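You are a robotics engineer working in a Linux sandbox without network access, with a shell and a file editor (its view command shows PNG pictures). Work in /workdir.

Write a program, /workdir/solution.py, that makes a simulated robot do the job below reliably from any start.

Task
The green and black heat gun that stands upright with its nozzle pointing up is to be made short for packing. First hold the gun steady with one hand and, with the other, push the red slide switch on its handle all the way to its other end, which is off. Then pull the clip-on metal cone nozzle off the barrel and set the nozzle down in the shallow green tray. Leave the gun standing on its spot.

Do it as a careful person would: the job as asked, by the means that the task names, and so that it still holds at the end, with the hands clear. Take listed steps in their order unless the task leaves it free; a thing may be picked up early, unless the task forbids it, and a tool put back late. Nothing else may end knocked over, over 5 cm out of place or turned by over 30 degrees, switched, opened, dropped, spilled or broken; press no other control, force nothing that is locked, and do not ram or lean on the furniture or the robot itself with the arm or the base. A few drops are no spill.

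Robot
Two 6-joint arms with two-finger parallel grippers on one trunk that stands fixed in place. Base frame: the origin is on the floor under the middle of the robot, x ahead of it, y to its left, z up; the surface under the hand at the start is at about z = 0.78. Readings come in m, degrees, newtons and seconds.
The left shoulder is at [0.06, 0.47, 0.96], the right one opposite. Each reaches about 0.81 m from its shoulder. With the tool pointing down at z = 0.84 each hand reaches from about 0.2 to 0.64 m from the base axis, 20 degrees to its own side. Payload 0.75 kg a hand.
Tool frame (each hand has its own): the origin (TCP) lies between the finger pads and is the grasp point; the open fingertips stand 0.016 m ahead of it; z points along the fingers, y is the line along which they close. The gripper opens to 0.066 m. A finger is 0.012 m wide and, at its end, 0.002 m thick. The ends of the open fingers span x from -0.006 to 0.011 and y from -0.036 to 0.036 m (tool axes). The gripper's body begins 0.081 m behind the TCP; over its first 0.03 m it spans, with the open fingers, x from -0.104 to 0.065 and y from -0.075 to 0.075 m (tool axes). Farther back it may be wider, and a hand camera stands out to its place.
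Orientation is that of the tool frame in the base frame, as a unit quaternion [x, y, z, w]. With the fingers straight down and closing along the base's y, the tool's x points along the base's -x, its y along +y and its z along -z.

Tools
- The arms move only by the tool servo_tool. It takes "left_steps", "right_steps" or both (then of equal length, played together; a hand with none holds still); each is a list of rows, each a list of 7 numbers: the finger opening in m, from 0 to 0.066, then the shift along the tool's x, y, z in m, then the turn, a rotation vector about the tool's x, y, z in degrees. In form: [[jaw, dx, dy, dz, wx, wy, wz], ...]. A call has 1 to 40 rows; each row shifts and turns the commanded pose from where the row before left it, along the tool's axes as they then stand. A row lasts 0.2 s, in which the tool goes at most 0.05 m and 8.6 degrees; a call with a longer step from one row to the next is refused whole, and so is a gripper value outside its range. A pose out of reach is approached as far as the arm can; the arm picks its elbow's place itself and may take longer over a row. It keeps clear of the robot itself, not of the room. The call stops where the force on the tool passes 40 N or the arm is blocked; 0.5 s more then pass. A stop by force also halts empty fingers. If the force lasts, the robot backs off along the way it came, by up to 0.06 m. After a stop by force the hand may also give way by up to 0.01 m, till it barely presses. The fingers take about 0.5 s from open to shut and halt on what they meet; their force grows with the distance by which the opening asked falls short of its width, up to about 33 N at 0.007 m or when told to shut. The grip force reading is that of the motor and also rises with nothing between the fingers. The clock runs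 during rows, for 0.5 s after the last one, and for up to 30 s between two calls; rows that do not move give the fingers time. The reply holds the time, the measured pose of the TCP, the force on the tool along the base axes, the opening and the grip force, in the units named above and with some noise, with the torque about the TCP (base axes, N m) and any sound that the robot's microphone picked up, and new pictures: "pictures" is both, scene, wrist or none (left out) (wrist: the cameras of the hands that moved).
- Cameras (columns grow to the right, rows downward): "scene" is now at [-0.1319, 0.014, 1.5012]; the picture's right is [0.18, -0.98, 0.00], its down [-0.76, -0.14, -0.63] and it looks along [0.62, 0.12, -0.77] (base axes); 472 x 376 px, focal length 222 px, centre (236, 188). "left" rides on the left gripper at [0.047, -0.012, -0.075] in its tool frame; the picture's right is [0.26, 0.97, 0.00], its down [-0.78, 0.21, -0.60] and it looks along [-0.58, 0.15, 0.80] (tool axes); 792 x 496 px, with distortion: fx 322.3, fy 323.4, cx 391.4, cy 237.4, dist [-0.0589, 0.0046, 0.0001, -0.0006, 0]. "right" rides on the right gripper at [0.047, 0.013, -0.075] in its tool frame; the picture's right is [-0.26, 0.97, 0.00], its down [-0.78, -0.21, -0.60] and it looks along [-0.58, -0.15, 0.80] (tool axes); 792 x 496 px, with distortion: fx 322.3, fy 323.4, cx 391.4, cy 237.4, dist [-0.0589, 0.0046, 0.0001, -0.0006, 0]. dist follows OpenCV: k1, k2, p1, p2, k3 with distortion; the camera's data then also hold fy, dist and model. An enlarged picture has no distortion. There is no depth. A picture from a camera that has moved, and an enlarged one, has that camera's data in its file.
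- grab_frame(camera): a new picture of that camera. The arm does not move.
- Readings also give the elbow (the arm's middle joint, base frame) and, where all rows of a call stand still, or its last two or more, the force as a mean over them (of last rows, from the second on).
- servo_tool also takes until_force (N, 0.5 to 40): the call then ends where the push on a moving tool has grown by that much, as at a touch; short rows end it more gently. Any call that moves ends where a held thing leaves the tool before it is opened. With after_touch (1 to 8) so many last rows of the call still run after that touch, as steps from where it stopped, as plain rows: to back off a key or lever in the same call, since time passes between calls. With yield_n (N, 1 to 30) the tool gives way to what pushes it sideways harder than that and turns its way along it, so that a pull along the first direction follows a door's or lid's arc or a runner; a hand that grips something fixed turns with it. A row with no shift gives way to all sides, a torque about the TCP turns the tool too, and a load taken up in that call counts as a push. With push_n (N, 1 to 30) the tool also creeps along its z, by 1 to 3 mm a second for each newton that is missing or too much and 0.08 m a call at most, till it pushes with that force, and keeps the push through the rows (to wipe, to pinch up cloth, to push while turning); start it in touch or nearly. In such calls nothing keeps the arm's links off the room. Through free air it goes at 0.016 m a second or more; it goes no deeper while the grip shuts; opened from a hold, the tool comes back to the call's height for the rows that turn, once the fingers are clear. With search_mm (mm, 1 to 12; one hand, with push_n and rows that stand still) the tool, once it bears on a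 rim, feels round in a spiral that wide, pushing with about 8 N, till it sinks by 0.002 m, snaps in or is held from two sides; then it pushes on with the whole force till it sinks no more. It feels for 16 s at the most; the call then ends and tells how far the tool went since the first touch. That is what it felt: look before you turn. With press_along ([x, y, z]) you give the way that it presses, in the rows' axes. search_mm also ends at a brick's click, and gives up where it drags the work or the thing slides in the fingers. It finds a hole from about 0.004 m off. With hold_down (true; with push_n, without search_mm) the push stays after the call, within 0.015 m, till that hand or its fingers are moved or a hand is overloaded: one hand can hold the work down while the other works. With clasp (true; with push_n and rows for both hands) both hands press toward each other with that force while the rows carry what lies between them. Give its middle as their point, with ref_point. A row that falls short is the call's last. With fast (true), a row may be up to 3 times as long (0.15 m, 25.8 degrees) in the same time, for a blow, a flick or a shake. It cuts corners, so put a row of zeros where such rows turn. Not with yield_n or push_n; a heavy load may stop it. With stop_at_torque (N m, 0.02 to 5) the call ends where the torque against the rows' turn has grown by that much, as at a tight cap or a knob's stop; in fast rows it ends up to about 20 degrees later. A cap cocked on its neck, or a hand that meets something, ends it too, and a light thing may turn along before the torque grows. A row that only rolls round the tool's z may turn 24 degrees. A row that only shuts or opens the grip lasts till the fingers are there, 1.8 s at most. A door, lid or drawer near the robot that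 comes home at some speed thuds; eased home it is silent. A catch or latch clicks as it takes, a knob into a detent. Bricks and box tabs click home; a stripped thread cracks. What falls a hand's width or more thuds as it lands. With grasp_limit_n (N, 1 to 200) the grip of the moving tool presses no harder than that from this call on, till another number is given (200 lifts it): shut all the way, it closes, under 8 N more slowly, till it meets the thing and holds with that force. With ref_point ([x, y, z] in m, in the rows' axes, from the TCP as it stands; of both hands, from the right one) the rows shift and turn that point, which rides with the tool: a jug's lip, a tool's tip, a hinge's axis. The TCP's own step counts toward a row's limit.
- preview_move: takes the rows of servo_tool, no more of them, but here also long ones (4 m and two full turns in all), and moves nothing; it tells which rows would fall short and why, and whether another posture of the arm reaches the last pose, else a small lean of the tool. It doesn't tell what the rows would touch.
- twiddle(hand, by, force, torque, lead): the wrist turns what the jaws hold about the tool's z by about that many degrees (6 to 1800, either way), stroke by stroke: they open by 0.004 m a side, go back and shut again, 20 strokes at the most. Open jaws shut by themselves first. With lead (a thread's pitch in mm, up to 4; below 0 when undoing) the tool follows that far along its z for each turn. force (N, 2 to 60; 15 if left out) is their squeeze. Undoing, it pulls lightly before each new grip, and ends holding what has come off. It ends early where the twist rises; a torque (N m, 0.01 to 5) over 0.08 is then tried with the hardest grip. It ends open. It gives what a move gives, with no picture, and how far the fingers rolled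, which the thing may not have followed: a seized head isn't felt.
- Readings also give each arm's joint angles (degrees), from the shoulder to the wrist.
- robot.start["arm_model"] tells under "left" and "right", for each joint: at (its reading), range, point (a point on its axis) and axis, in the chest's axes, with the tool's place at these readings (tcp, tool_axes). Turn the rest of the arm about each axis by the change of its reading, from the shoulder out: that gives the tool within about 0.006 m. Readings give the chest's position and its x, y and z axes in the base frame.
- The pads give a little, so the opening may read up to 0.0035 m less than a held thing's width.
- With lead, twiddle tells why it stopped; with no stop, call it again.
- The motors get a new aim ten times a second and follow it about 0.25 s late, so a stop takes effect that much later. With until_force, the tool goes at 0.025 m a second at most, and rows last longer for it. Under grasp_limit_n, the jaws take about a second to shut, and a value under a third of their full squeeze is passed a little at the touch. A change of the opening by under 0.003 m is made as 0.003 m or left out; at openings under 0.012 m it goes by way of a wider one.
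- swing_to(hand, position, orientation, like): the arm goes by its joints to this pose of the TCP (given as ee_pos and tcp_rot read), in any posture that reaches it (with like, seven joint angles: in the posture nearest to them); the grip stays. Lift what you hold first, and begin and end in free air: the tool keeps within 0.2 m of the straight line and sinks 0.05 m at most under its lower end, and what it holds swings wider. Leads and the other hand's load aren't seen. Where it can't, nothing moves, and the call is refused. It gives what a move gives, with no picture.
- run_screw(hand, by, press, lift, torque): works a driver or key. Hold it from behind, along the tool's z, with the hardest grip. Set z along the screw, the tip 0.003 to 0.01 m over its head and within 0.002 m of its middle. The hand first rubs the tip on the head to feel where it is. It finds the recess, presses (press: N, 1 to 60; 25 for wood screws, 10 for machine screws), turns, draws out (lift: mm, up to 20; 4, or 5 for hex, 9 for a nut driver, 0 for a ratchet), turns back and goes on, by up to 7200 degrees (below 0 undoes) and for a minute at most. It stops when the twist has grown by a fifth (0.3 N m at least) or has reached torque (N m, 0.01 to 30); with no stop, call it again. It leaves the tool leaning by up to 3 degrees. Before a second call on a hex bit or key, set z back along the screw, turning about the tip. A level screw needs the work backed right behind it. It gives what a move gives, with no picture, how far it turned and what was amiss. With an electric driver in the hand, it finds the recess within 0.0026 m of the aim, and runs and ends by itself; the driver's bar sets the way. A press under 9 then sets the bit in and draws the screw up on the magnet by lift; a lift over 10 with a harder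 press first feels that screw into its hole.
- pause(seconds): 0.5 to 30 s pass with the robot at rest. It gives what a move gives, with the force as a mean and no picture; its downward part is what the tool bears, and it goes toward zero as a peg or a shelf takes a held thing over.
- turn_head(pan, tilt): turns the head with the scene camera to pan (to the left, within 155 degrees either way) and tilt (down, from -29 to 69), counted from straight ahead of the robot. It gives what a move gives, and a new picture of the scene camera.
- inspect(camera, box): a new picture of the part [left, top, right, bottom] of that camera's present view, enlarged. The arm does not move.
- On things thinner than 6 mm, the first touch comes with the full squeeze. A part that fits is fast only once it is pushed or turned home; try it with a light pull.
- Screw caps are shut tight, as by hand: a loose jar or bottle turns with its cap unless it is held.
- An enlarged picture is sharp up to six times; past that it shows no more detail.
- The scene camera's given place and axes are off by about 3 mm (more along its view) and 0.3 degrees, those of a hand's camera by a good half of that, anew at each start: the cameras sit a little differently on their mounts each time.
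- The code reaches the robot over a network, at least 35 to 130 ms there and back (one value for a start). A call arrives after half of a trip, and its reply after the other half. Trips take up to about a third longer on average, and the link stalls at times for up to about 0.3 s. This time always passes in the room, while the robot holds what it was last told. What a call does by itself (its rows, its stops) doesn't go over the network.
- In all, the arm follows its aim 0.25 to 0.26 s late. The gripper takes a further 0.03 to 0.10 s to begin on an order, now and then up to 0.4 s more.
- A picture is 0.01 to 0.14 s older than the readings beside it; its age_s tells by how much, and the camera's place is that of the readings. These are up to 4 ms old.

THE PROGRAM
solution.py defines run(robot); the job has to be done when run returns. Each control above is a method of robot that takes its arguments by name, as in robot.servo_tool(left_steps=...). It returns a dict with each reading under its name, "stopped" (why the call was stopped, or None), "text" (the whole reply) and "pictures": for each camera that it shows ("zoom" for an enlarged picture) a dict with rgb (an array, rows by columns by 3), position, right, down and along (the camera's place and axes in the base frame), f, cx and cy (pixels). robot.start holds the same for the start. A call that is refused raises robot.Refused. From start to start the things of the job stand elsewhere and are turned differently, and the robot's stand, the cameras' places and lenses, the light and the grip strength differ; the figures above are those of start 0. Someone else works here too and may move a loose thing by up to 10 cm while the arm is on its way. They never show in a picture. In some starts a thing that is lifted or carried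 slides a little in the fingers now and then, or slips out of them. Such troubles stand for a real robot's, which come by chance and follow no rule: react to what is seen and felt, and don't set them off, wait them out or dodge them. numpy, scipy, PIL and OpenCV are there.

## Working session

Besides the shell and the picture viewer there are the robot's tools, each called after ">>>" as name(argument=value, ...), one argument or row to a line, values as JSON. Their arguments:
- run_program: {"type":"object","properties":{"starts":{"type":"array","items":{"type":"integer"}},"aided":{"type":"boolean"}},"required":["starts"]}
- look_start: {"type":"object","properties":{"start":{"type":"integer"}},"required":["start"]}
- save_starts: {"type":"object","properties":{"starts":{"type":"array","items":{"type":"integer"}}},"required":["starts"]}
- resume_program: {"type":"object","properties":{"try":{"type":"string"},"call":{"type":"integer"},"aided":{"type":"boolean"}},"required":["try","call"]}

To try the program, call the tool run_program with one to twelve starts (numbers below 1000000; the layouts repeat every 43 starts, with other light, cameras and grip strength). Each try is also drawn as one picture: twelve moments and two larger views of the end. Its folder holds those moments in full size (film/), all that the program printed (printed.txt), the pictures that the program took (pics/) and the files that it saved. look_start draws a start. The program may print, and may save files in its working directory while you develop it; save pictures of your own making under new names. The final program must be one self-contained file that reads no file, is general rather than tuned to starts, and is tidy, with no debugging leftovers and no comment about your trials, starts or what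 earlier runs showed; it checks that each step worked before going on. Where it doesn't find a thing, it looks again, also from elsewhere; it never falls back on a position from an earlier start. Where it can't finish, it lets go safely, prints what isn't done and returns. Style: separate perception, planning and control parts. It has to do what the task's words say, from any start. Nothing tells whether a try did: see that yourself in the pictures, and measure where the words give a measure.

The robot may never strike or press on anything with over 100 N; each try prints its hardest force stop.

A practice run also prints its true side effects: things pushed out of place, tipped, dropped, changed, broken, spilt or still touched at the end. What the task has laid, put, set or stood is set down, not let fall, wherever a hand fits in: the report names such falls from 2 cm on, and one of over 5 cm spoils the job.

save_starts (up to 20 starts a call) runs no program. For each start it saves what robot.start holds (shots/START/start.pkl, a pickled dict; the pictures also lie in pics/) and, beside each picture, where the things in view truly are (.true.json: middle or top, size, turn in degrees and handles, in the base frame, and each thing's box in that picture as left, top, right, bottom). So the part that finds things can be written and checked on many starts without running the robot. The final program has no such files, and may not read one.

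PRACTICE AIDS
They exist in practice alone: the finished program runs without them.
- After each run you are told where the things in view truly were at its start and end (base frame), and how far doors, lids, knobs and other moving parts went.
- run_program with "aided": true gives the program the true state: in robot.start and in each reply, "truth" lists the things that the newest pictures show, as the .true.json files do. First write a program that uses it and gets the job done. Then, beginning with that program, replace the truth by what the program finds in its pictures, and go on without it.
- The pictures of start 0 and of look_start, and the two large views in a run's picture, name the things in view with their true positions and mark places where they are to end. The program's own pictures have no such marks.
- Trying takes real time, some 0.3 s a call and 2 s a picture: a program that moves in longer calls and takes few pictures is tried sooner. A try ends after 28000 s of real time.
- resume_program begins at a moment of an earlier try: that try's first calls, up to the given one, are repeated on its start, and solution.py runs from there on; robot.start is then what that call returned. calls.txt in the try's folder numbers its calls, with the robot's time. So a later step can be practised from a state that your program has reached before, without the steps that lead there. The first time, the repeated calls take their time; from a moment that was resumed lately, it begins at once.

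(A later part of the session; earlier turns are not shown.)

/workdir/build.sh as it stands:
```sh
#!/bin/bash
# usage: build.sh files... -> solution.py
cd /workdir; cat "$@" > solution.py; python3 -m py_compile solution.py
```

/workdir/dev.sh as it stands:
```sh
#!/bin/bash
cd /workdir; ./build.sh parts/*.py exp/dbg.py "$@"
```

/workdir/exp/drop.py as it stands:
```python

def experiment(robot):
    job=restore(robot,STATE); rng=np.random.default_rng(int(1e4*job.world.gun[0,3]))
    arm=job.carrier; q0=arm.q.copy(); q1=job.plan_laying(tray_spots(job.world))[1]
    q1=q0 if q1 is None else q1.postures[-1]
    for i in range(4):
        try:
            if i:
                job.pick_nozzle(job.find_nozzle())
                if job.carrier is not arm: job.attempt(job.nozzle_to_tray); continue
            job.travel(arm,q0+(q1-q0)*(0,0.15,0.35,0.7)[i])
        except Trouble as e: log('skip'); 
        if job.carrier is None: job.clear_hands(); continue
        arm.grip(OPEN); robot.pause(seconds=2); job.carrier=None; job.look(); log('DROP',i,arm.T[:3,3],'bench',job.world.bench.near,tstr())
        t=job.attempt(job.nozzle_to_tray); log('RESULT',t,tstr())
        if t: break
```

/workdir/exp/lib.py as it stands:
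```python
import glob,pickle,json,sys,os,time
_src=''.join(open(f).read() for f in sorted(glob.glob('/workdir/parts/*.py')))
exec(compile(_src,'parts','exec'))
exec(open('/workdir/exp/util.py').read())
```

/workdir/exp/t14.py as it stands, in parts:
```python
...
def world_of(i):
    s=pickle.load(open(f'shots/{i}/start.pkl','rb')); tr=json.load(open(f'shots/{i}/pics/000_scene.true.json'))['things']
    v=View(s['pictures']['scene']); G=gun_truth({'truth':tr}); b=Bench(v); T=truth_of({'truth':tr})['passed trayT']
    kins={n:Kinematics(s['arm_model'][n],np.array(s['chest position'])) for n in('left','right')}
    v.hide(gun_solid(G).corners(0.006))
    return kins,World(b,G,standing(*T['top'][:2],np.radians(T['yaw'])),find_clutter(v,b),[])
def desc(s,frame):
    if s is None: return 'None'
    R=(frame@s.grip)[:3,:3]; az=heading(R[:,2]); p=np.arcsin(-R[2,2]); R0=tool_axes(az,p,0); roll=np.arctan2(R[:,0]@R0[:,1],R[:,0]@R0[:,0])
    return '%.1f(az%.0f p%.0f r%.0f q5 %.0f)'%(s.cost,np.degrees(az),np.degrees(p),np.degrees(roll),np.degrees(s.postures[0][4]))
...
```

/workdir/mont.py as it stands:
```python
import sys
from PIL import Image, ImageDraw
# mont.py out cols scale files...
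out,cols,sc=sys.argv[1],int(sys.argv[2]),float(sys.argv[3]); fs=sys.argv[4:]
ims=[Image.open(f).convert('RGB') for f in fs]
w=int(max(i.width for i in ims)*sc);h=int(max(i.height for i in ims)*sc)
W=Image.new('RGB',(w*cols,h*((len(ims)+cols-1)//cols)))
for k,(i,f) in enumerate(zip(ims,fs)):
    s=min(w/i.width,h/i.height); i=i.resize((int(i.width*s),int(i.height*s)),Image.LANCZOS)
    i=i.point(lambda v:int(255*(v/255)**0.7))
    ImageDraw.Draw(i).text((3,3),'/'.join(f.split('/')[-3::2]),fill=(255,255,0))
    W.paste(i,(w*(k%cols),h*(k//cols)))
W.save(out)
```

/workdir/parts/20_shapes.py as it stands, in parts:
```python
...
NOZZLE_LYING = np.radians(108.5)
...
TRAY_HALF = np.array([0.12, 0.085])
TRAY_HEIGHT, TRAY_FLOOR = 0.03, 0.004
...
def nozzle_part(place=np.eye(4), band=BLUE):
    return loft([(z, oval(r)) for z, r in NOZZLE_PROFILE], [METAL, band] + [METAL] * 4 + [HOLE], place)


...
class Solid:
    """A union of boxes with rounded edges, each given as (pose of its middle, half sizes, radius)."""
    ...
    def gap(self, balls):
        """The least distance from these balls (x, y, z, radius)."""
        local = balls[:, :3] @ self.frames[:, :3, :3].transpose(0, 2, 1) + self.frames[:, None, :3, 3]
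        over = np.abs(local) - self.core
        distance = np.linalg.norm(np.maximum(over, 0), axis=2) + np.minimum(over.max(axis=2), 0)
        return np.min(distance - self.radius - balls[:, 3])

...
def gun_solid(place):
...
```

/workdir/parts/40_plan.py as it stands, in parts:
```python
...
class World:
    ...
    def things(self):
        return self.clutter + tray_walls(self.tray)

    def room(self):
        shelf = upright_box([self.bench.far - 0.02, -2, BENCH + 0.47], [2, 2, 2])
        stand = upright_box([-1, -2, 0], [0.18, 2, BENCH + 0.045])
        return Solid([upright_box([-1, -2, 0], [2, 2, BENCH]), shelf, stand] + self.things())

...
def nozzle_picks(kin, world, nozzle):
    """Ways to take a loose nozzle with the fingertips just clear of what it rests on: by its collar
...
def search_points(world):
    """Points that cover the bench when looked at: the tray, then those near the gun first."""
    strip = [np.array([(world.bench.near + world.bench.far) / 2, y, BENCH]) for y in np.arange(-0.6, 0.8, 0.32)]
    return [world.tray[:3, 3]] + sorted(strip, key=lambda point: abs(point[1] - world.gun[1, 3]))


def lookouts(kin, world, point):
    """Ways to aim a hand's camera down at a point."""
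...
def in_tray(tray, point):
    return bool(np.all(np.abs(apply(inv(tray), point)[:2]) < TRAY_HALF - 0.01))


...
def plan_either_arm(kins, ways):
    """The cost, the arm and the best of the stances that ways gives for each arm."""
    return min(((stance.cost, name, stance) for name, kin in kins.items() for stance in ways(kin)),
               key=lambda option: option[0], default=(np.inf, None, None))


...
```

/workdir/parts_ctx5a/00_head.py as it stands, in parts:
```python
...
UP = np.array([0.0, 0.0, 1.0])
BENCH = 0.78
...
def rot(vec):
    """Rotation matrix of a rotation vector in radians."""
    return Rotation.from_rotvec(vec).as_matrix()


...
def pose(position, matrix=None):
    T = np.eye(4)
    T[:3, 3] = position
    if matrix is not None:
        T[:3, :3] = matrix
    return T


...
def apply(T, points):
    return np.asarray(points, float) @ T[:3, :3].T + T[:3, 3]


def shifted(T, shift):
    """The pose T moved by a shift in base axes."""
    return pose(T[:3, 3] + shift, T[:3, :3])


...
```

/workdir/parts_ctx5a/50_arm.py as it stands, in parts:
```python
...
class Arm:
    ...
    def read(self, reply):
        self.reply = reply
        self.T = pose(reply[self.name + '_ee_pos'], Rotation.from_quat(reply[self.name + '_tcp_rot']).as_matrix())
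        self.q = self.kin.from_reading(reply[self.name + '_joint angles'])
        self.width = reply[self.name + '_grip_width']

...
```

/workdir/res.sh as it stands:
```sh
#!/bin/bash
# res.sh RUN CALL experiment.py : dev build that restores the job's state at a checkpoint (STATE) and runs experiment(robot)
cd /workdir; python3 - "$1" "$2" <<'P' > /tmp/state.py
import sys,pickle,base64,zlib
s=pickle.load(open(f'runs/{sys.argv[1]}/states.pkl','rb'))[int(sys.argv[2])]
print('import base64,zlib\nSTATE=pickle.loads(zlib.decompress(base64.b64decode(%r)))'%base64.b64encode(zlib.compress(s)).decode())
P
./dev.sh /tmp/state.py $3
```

```bash
cd /workdir && cat > exp/t36.py <<'E'
exec(open('exp/t14.py').read().split("if __name__")[0])
rng=np.random.default_rng(0)
for i in (11,2,13,8):
    kins,w=world_of(i); walls=Solid(w.things()+gun_solid(w.gun).boxes+[w.room().boxes[2]])
    print('start',i,'look',[('%.1f%s'%(c,n and n[0])) for c,n,s in (plan_either_arm(kins,lambda k:lookouts(k,w,p)) for p in search_points(w))])
    for case in range(10):
        lying=case%5>0; intray=case<6
        while True:
            R=rot(rng.uniform(0,7)*UP)@rot([0,NOZZLE_LYING*lying,0])
            p=apply(w.tray,[*(rng.uniform(-1,1,2)*TRAY_HALF),TRAY_FLOOR]) if intray else np.array([rng.uniform(w.bench.near,w.bench.far),rng.uniform(-.4,.5),BENCH])
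            T=pose(p,R); T=shifted(T,(p[2]-nozzle_part(T)[0][:,2].min())*UP); c=nozzle_part(T)[0]
            g=walls.gap(np.c_[c,np.zeros(len(c))])
            if g>0 and (g<0.003 or not intray) and in_tray(w.tray,apply(T,.02*UP))==intray: break
        t0=time.time(); cost,name,s=plan_either_arm(kins,lambda k:nozzle_picks(k,w,T))
        print('  ','lying' if lying else 'stand','tray' if intray else 'bench',np.round(p[:2],2),'gap %.0f'%(1000*g),name,desc(s,T),s and (s.opening,s.width),'%.1fs'%(time.time()-t0))
E
python3 exp/t36.py
```

```text
start 11 look ['0.1l', '0.1r', '0.1r', '0.1l', '0.1r', '0.1l']
   stand tray [0.24 0.24] gap 0 left 2.5(az14 p75 r180 q5 39) (0.024, 0.012) 1.2s
   lying tray [0.43 0.26] gap 2 left 6.2(az22 p45 r-138 q5 44) (0.05, 0.039) 0.3s
   lying tray [0.36 0.29] gap 2 None None None 0.4s
   lying tray [0.39 0.27] gap 2 left 4.1(az115 p66 r142 q5 75) (0.066, 0.039) 0.3s
   lying tray [0.37 0.27] gap 1 left 2.4(az-88 p56 r-180 q5 38) (0.066, 0.039) 0.4s
   stand tray [0.32 0.17] gap 1 left 1.3(az-74 p75 r0 q5 29) (0.066, 0.039) 1.2s
   lying bench [ 0.28 -0.29] gap 32 right 13.9(az-24 p61 r101 q5 37) (0.05, 0.039) 0.3s
   lying bench [ 0.51 -0.2 ] gap 121 right 6.0(az-2 p53 r156 q5 27) (0.066, 0.039) 0.2s
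   lying bench [ 0.41 -0.23] gap 80 right 8.2(az-150 p72 r-180 q5 77) (0.066, 0.039) 0.2s
   lying bench [0.49 0.34] gap 52 left 3.5(az-128 p53 r-156 q5 83) (0.066, 0.039) 0.3s
start 2 look ['0.1l', '0.1l', '0.1r', '0.1l', '0.1r', '0.1l']
   stand tray [0.34 0.28] gap 1 left 1.0(az77 p75 r0 q5 51) (0.066, 0.039) 1.2s
   lying tray [0.39 0.24] gap 2 left 4.8(az-178 p56 r180 q5 86) (0.05, 0.039) 0.3s
   lying tray [0.43 0.24] gap 3 left 7.3(az6 p45 r-138 q5 -34) (0.05, 0.039) 0.3s
   lying tray [0.38 0.16] gap 3 left 8.2(az0 p55 r124 q5 35) (0.05, 0.039) 0.4s
   lying tray [0.22 0.19] gap 1 left 6.3(az-174 p56 r-180 q5 72) (0.024, 0.012) 0.4s
   stand tray [0.42 0.21] gap 1 left 1.4(az-20 p75 r0 q5 31) (0.066, 0.039) 1.0s
   lying bench [ 0.49 -0.18] gap 78 right 8.3(az114 p66 r142 q5 65) (0.066, 0.039) 0.3s
   lying bench [0.53 0.08] gap 102 left 11.0(az-94 p61 r-101 q5 61) (0.05, 0.039) 0.2s
   lying bench [0.52 0.12] gap 75 left 8.3(az15 p75 r106 q5 64) (0.066, 0.039) 0.2s
   lying bench [0.4 0.4] gap 63 left 1.7(az10 p39 r-19 q5 -42) (0.066, 0.039) 0.4s
start 13 look ['0.1l', '0.1l', '0.1r', '0.1l', '0.1r', '0.1l']
   stand tray [0.38 0.21] gap 2 left 1.3(az-74 p75 r-0 q5 33) (0.066, 0.039) 1.1s
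   lying tray [0.4  0.35] gap 0 left 4.4(az-163 p56 r180 q5 83) (0.066, 0.039) 0.3s
   lying tray [0.36 0.28] gap 1 left 1.4(az19 p56 r-180 q5 35) (0.066, 0.039) 0.4s
   lying tray [0.4  0.22] gap 2 left 7.1(az-126 p56 r180 q5 67) (0.024, 0.012) 0.4s
   lying tray [0.44 0.22] gap 1 left 7.7(az-61 p45 r42 q5 -28) (0.05, 0.039) 0.4s
   stand tray [0.35 0.2 ] gap 1 left 2.6(az59 p45 r0 q5 79) (0.024, 0.012) 1.1s
   lying bench [0.56 0.28] gap 55 left 4.3(az55 p66 r142 q5 64) (0.066, 0.039) 0.3s
   lying bench [ 0.34 -0.3 ] gap 27 right 13.5(az-138 p61 r-101 q5 76) (0.05, 0.039) 0.4s
   lying bench [0.34 0.15] gap 8 left 1.8(az39 p41 r0 q5 73) (0.066, 0.039) 0.5s
   lying bench [0.26 0.09] gap 66 left 1.6(az-173 p56 r180 q5 76) (0.066, 0.039) 0.5s
start 8 look ['0.1l', '0.3r', '0.1r', '0.1l', '0.1l', '0.1l']
   stand tray [ 0.37 -0.07] gap 3 right 1.8(az58 p90 r0 q5 61) (0.066, 0.039) 1.1s
   lying tray [ 0.36 -0.07] gap 2 left 8.8(az-72 p72 r-180 q5 42) (0.024, 0.012) 0.4s
   lying tray [ 0.4  -0.08] gap 0 right 2.8(az14 p53 r156 q5 30) (0.066, 0.039) 0.3s
   lying tray [ 0.42 -0.04] gap 3 right 2.1(az87 p53 r156 q5 34) (0.066, 0.039) 0.3s
   lying tray [0.29 0.04] gap 1 right 8.3(az141 p45 r42 q5 70) (0.05, 0.039) 0.4s
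   stand tray [ 0.4 -0.1] gap 1 right 2.5(az50 p75 r-0 q5 42) (0.024, 0.012) 1.0s
   lying bench [0.56 0.18] gap 162 left 10.9(az-61 p72 r-53 q5 51) (0.066, 0.039) 0.2s
   lying bench [ 0.42 -0.26] gap 47 right 4.6(az-72 p66 r142 q5 63) (0.066, 0.039) 0.4s
   lying bench [ 0.47 -0.1 ] gap 1 right 14.7(az70 p60 r74 q5 33) (0.05, 0.039) 0.2s
   lying bench [ 0.47 -0.3 ] gap 81 right 7.1(az131 p55 r124 q5 79) (0.05, 0.039) 0.2s
```

```bash
cd /workdir && ./dev.sh
```

```text
(no output)
```

>>> run_program(
  starts=[17,21,23,24,26,28,29,30,31],
  aided=true,
)

```text
start 17: the program ran to its end; ended at 180 s after 168 calls; force stops 0; side effects: none; picture: runs/038_start17/film.png
truly, at the start (base frame, m): standing heat gun middle [0.428, 0.019, 0.906], turned 24.0 degrees; standing heat gun switch middle [0.432, 0.009, 0.868], slid to 0.016 (shut 0.0, open 0.016); clip-on cone nozzle middle [0.401, 0.078, 1.046], turned 24.0 degrees; passed tray top [0.414, 0.385, 0.784], turned 24.0 degrees; parts tray middle [0.39, -0.393, 0.84], turned 89.0 degrees; passed tray middle [0.414, 0.385, 0.795], turned 24.0 degrees
truly, at the end (base frame, m): standing heat gun middle [0.435, 0.019, 0.906], turned 25.0 degrees; standing heat gun switch middle [0.433, 0.023, 0.874], slid to 0.0 (shut 0.0, open 0.016); clip-on cone nozzle middle [0.469, 0.428, 0.814], turned -173.0 degrees; passed tray top [0.427, 0.379, 0.784], turned 23.0 degrees; parts tray middle [0.39, -0.393, 0.84], turned 89.0 degrees
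truly, parts that move: standing heat gun switch slides from 0 (shut) to 16 (open) mm: 16 at the start, -0 to 16 on the way, 0 at the end

start 21: the program ran to its end; ended at 143 s after 147 calls; force stops 0; side effects: none; picture: runs/038_start21/film.png
truly, at the start (base frame, m): standing heat gun middle [0.402, -0.23, 0.906], turned 57.0 degrees; standing heat gun switch middle [0.411, -0.236, 0.868], slid to 0.016 (shut 0.0, open 0.016); clip-on cone nozzle middle [0.347, -0.195, 1.046], turned 57.0 degrees; passed tray top [0.395, 0.121, 0.784], turned 164.0 degrees
truly, at the end (base frame, m): standing heat gun middle [0.401, -0.229, 0.906], turned 58.0 degrees; standing heat gun switch middle [0.398, -0.227, 0.874], slid to 0.0 (shut 0.0, open 0.016); clip-on cone nozzle middle [0.343, 0.126, 0.814], turned 46.0 degrees; passed tray top [0.396, 0.125, 0.784], turned 163.0 degrees; parts tray middle [0.429, -0.55, 0.84], turned 89.0 degrees
truly, parts that move: standing heat gun switch slides from 0 (shut) to 16 (open) mm: 16 at the start, -0 to 16 on the way, 0 at the end

start 23: the program ran to its end; ended at 171 s after 173 calls; force stops 0; side effects: none; picture: runs/038_start23/film.png
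truly, at the start (base frame, m): standing heat gun middle [0.365, 0.039, 0.906], turned -39.0 degrees; standing heat gun switch middle [0.358, 0.031, 0.868], slid to 0.016 (shut 0.0, open 0.016); clip-on cone nozzle middle [0.406, 0.09, 1.046], turned -39.0 degrees; passed tray top [0.354, 0.302, 0.784], turned -11.0 degrees; parts tray middle [0.44, -0.449, 0.84], turned 89.0 degrees; passed tray middle [0.354, 0.302, 0.795], turned -11.0 degrees
truly, at the end (base frame, m): standing heat gun middle [0.364, 0.04, 0.906], turned -40.0 degrees; standing heat gun switch middle [0.366, 0.043, 0.874], slid to 0.0 (shut 0.0, open 0.016); clip-on cone nozzle middle [0.405, 0.27, 0.814], turned 63.0 degrees; passed tray top [0.356, 0.303, 0.784], turned -11.0 degrees; parts tray middle [0.44, -0.449, 0.84], turned 89.0 degrees
truly, parts that move: standing heat gun switch slides from 0 (shut) to 16 (open) mm: 16 at the start, -0 to 16 on the way, 0 at the end

start 24: the program ran to its end; ended at 187 s after 176 calls; force stops 0; side effects: none; picture: runs/038_start24/film.png
truly, at the start (base frame, m): standing heat gun middle [0.428, -0.108, 0.906], turned -2.0 degrees; standing heat gun switch middle [0.427, -0.119, 0.868], slid to 0.016 (shut 0.0, open 0.016); clip-on cone nozzle middle [0.43, -0.043, 1.046], turned -2.0 degrees; passed tray top [0.422, 0.212, 0.784], turned -160.0 degrees; passed tray middle [0.422, 0.212, 0.795], turned -160.0 degrees
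truly, at the end (base frame, m): standing heat gun middle [0.432, -0.105, 0.906], turned -1.0 degrees; standing heat gun switch middle [0.432, -0.101, 0.874], slid to 0.0 (shut 0.0, open 0.016); clip-on cone nozzle middle [0.483, 0.202, 0.814], turned 86.0 degrees; passed tray top [0.425, 0.213, 0.784], turned -159.0 degrees; parts tray middle [0.44, -0.42, 0.84], turned 89.0 degrees
truly, parts that move: standing heat gun switch slides from 0 (shut) to 16 (open) mm: 16 at the start, -0 to 16 on the way, 0 at the end

start 26: the program ran to its end; ended at 144 s after 146 calls; force stops 0; side effects: none; picture: runs/038_start26/film.png
truly, at the start (base frame, m): standing heat gun middle [0.446, -0.088, 0.906], turned -38.0 degrees; standing heat gun switch middle [0.439, -0.096, 0.868], slid to 0.016 (shut 0.0, open 0.016); clip-on cone nozzle middle [0.486, -0.037, 1.046], turned -38.0 degrees; passed tray top [0.406, 0.224, 0.784], turned 82.0 degrees; passed tray middle [0.406, 0.224, 0.795], turned 82.0 degrees
truly, at the end (base frame, m): standing heat gun middle [0.446, -0.09, 0.906], turned -38.0 degrees; standing heat gun switch middle [0.449, -0.087, 0.874], slid to 0.0 (shut 0.0, open 0.016); clip-on cone nozzle middle [0.386, 0.183, 0.814], turned -74.0 degrees; passed tray top [0.407, 0.221, 0.784], turned 82.0 degrees; parts tray middle [0.39, -0.418, 0.84], turned 89.0 degrees
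truly, parts that move: standing heat gun switch slides from 0 (shut) to 16 (open) mm: 16 at the start, -0 to 16 on the way, 0 at the end

start 28: the program ran to its end; ended at 156 s after 159 calls; force stops 0; side effects: none; picture: runs/038_start28/film.png
truly, at the start (base frame, m): standing heat gun middle [0.335, -0.041, 0.906], turned -41.0 degrees; standing heat gun switch middle [0.328, -0.049, 0.868], slid to 0.016 (shut 0.0, open 0.016); clip-on cone nozzle middle [0.378, 0.008, 1.046], turned -41.0 degrees; passed tray top [0.383, 0.286, 0.784], turned -26.0 degrees; passed tray middle [0.383, 0.286, 0.795], turned -26.0 degrees
truly, at the end (base frame, m): standing heat gun middle [0.33, -0.038, 0.906], turned -41.0 degrees; standing heat gun switch middle [0.333, -0.035, 0.874], slid to 0.0 (shut 0.0, open 0.016); clip-on cone nozzle middle [0.452, 0.291, 0.814], turned 64.0 degrees; passed tray top [0.384, 0.285, 0.784], turned -26.0 degrees; parts tray middle [0.39, -0.569, 0.84], turned 89.0 degrees
truly, parts that move: standing heat gun switch slides from 0 (shut) to 16 (open) mm: 16 at the start, -0 to 16 on the way, 0 at the end

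start 29: the program ran to its end; ended at 191 s after 190 calls; force stops 0; side effects: none; picture: runs/038_start29/film.png
truly, at the start (base frame, m): standing heat gun middle [0.572, 0.027, 0.906], turned 32.0 degrees; standing heat gun switch middle [0.577, 0.018, 0.868], slid to 0.016 (shut 0.0, open 0.016); clip-on cone nozzle middle [0.537, 0.082, 1.046], turned 32.0 degrees; passed tray top [0.433, 0.343, 0.784], turned -144.0 degrees; passed tray middle [0.433, 0.343, 0.795], turned -144.0 degrees
truly, at the end (base frame, m): standing heat gun middle [0.575, 0.029, 0.906], turned 33.0 degrees; standing heat gun switch middle [0.573, 0.032, 0.874], slid to 0.0 (shut 0.0, open 0.016); clip-on cone nozzle middle [0.495, 0.348, 0.814], turned 118.0 degrees; passed tray top [0.438, 0.344, 0.784], turned -144.0 degrees; parts tray middle [0.49, -0.485, 0.84], turned 89.0 degrees
truly, parts that move: standing heat gun switch slides from 0 (shut) to 16 (open) mm: 16 at the start, -0 to 16 on the way, 0 at the end
trouble: the right camera does not show the work where it should be

start 30: the program ran to its end; ended at 160 s after 151 calls; force stops 0; side effects: none; picture: runs/038_start30/film.png
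truly, at the start (base frame, m): standing heat gun middle [0.334, -0.148, 0.906], turned 105.0 degrees; standing heat gun switch middle [0.344, -0.146, 0.868], slid to 0.016 (shut 0.0, open 0.016); clip-on cone nozzle middle [0.271, -0.165, 1.046], turned 105.0 degrees; passed tray top [0.358, 0.071, 0.784], turned 37.0 degrees
truly, at the end (base frame, m): standing heat gun middle [0.332, -0.152, 0.906], turned 104.0 degrees; standing heat gun switch middle [0.328, -0.153, 0.874], slid to 0.0 (shut 0.0, open 0.016); clip-on cone nozzle middle [0.288, 0.052, 0.814], turned 67.0 degrees; passed tray top [0.361, 0.066, 0.784], turned 37.0 degrees; parts tray middle [0.39, -0.595, 0.84], turned 89.0 degrees
truly, parts that move: standing heat gun switch slides from 0 (shut) to 16 (open) mm: 16 at the start, -0 to 16 on the way, 0 at the end

start 31: the program ran to its end; ended at 226 s after 212 calls; force stops 0; side effects: none; picture: runs/038_start31/film.png
truly, at the start (base frame, m): standing heat gun middle [0.305, -0.357, 0.906], turned 37.0 degrees; standing heat gun switch middle [0.311, -0.366, 0.868], slid to 0.016 (shut 0.0, open 0.016); clip-on cone nozzle middle [0.266, -0.305, 1.046], turned 37.0 degrees; passed tray top [0.408, -0.096, 0.784], turned 92.0 degrees
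truly, at the end (base frame, m): standing heat gun middle [0.306, -0.359, 0.906], turned 36.0 degrees; standing heat gun switch middle [0.304, -0.355, 0.874], slid to 0.0 (shut 0.0, open 0.016); clip-on cone nozzle middle [0.415, -0.105, 0.814], turned 30.0 degrees; passed tray top [0.4, -0.098, 0.784], turned 92.0 degrees
truly, parts that move: standing heat gun switch slides from 0 (shut) to 16 (open) mm: 16 at the start, -0 to 16 on the way, 0 at the end
```

```bash
cd /workdir && python3 rep.py 038; cat lg.sh lg2.sh; grep -n "TROUBLE" -B12 -A6 runs/038_start29/log.txt | cut -c1-200
```

```text
038_start17 ongun:0.69 L0.0 R0.0 c8 c8 p14/F23 R0.3 L0.2 pop12 t4/2 t17/14 T t6/2 end180.0
038_start21 ongun:0.63 L0.8 R0.2 c2 c2 p17/F5 R0.1 pop20 t16/13 t22/18 T t6/0 end142.9
038_start23 ongun:0.72 L0.0 R0.0 c5 c5 p17/F7 R0.3 L0.1 pop12 t6/3 t13/11 T t2/3 end170.8
038_start24 ongun:0.75 L0.3 R0.2 c6 c6 p17/F10 R0.5 L0.4 pop14 t2/1 t16/14 T t4/0 end186.9
038_start26 ongun:0.72 R1.4 L0.2 c6 c10 p15/F13 L0.7 pop16 t7/1 t25/19 T t10/3 end143.7
038_start28 ongun:0.74 R1.2 L0.2 c10 c10 p14/F13 L0.0 pop22 t9/5 t5/5 T t2/0 end155.2
038_start29 ongun:0.63 L0.1 R0.2 c10 c10 p16/F13 R0.7 [85.7 the right camera does not show the work where it s] R1.4 L0.3 pop18 t7/2 t20/20 T t0/0 end191.1
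038_start30 ongun:0.55 L0.1 R0.1 c4 c4 p20/F6 R0.0 pop18 t9/3 t18/17 T t9/8 end159.7
038_start31 ongun:0.62 SHIFT R0.8 T L0.3 R0.0 c5 c5 p18/F7 R0.1 pop16 t7/2 t18/12 T t12/7 SHIFT R0.8 T end225.3
#!/bin/bash
# compact log: lg.sh run [from [to]]
sed -e 's/\[ */[/g; s/  */ /g; s/\. / /g; s/\.\]/]/g; s/, / /g; s/\([^0-9]\)0\.\([0-9]\)/\1.\2/g' runs/$1/log.txt | grep -v ' swing ' | awk -v a=${2:-0} -v b=${3:-9999} '{t=$1+0} t>=a && t<=b' | cut -c1-${W:-170}
#!/bin/bash
# shorter log: no good hand-camera lines, no force lines
cd /workdir; ./lg.sh "$@" | grep -v ' ov [0-9]* [lr] .[4-9]' | grep -v ' force [0-9]*$' | grep -v 'clear_hands' | grep -v 'grip [a-z]* .066' | sed 's/servo_tool None//'
72- 68.7   press left [0. 0. 0.] z 0.9706 [ 1. -0.  0.] 0.0581 g[0.574, 0.03, 0.906] y33.0 t0 sw0.0 n[0.539, 0.085, 1.046] t0
73- 69.7   press left [0. 0. 0.] z 0.9706 [-2.  2.  1.] 0.0581 g[0.574, 0.03, 0.906] y33.0 t0 sw0.0 n[0.539, 0.085, 1.046] t0
74- 71.0   grip left 0.066 0.066 0.0 g[0.574, 0.03, 0.906] y33.0 t0 sw0.0 n[0.539, 0.085, 1.046] t0
75- 76.3   swing left [ 16 -11 101   2  51  -1] off [ 0.2  1.   0.7 -0.3 -0.6  0.3]
76- 78.1   swing left [  0 -25  85   0 105   0] off [-0.1  0.7  0.5  0.4 -0.6 -0.3]
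77- 78.1 approach right 0.7(az49 p-0 r0) q[ 49  50  70   0 -30   0]
78- 80.0   grip right 0.066 0.0659 0.1 g[0.574, 0.03, 0.906] y33.0 t0 sw0.0 n[0.539, 0.085, 1.046] t0
79- 80.0   fingers [ 0.6 -0.8  0.4] 65
80- 81.9   swing right [18 -2 91  0 48  0] off [-0.2 -0.7 -0.8 -0.   0.6 -0.1]
81- 84.5   swing right [ 49  35 101   0 -46   0] off [-0.2 -1.  -0.6  0.1  0.5 -0.1]
82- 84.5   fingers [ 0.8 -0.2 -0.8] 59
83- 84.5   grip right 0.066 0.0659 0.0 g[0.574, 0.03, 0.906] y33.0 t0 sw0.0 n[0.539, 0.085, 1.046] t0
84: 85.7 TROUBLE the right camera does not show the work where it should be g[0.574, 0.03, 0.906] y33.0 t0 sw0.0 n[0.539, 0.085, 1.046] t0
85- 85.7   ov 25 r 0.27 43 3 [-2.8 -1.5 -9.1] [-2.8 -0.9  0.1] F [5. 4. 6.] 
86- 85.7 clear_hands call 87
87- 86.9   press right [0. 0. 0.] z 0.9576 [-2. -2.  0.] 0.0659 g[0.574, 0.03, 0.906] y33.0 t0 sw0.0 n[0.539, 0.085, 1.046] t0
88- 86.9   grip right 0.066 0.0659 0.1 g[0.574, 0.03, 0.906] y33.0 t0 sw0.0 n[0.539, 0.085, 1.046] t0
89- 90.4   swing right [18 -3 91  0 49  0] off [ 0.2  1.1  0.3  0.2 -0.1 -0.2]
90- 92.2   swing right [  0 -25  85   0 105   0] off [ 0.   0.6  0.5  0.1 -0.8 -0.2]
```

View /workdir/runs/038_start29/ov025.jpg

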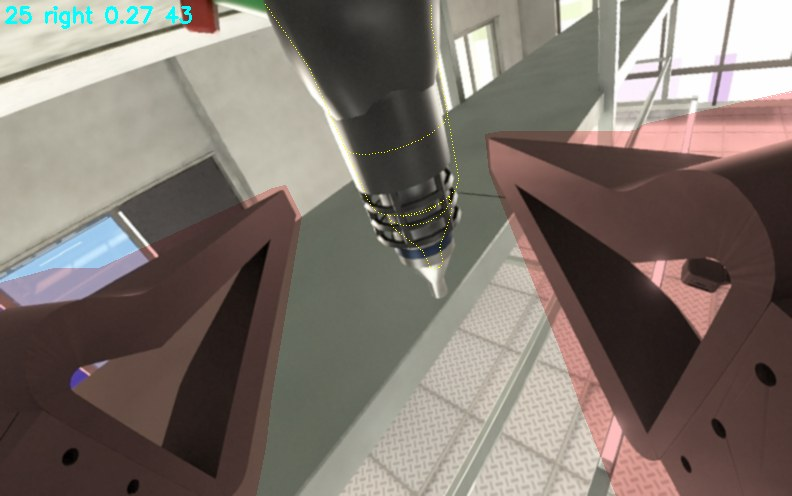

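View /workdir/runs/038_start29/film.png

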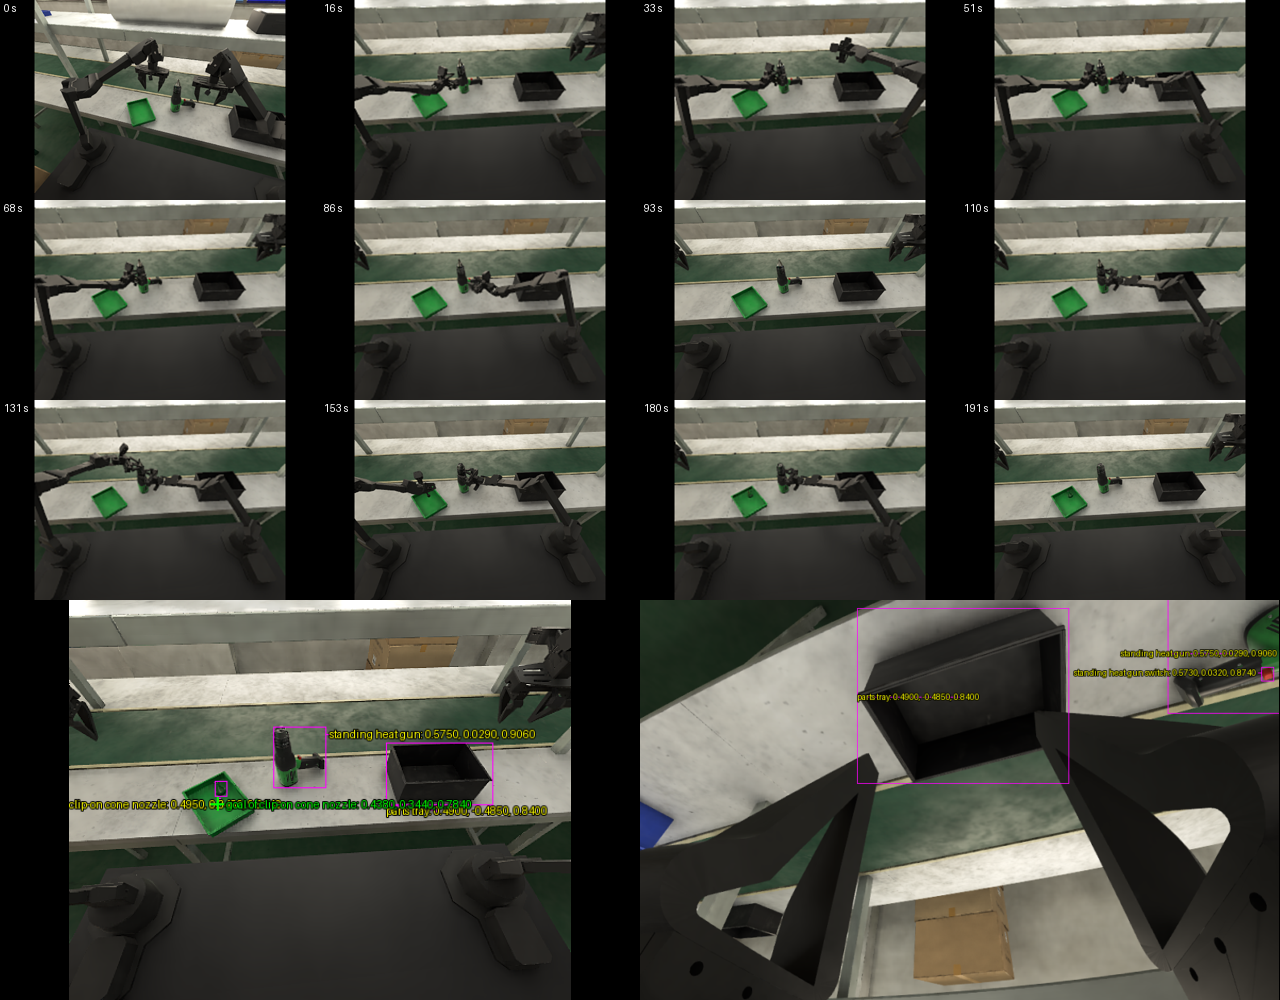

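```bash
cd /workdir && cp -r parts parts_ctx6a && grep "lay_nozzle call" runs/038*/log.txt; ./res.sh 032_start11 105 exp/drop.py
```

```text
runs/038_start17/log.txt:132.0 lay_nozzle call 129
runs/038_start21/log.txt: 96.7 lay_nozzle call 106
runs/038_start23/log.txt:125.4 lay_nozzle call 132
runs/038_start24/log.txt:136.6 lay_nozzle call 133
runs/038_start26/log.txt:100.3 lay_nozzle call 107
runs/038_start28/log.txt:107.9 lay_nozzle call 116
runs/038_start29/log.txt:147.2 lay_nozzle call 150
runs/038_start30/log.txt:113.0 lay_nozzle call 114
runs/038_start31/log.txt:143.9 lay_nozzle call 140
```

>>> resume_program(
  try="032_start11",
  call=105,
  aided=true,
)

```text
start 11: the program ran to its end; ended at 733 s after 655 calls; force stops 0; side effects: gun stand/cap tipped; gun stand/cap was dropped, not set down; clip-on cone nozzle was let fall 27 cm into its place; picture: runs/039_start11/film.png
truly, at the start (base frame, m): standing heat gun middle [0.417, -0.046, 0.906], turned -49.0 degrees; standing heat gun switch middle [0.409, -0.053, 0.868], slid to 0.016 (shut 0.0, open 0.016); clip-on cone nozzle middle [0.466, -0.004, 1.046], turned -49.0 degrees; passed tray top [0.334, 0.227, 0.784], turned 13.0 degrees; passed tray middle [0.334, 0.227, 0.795], turned 13.0 degrees
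truly, at the end (base frame, m): standing heat gun middle [0.417, -0.05, 0.906], turned -49.0 degrees; standing heat gun switch middle [0.42, -0.047, 0.874], slid to 0.0 (shut 0.0, open 0.016); clip-on cone nozzle middle [0.427, 0.142, 0.809], turned -172.0 degrees; passed tray top [0.346, 0.237, 0.784], turned 13.0 degrees; parts tray middle [0.39, -0.516, 0.84], turned 89.0 degrees
truly, parts that move: standing heat gun switch slides from 0 (shut) to 16 (open) mm: 16 at the start, 0 to 16 on the way, 0 at the end
trouble: the left arm was stopped: stopped in row 9 (left hand): the held thing left the tool; the commanded pose is now the measured one
trouble: the left arm was stopped: stopped (left hand): the held thing left the tool; the commanded pose is now the measured one
trouble: the nozzle is not in sight
trouble: the nozzle is not in sight
trouble: the nozzle is not in sight
trouble: the nozzle is not in sight
trouble: the nozzle is not in sight
```

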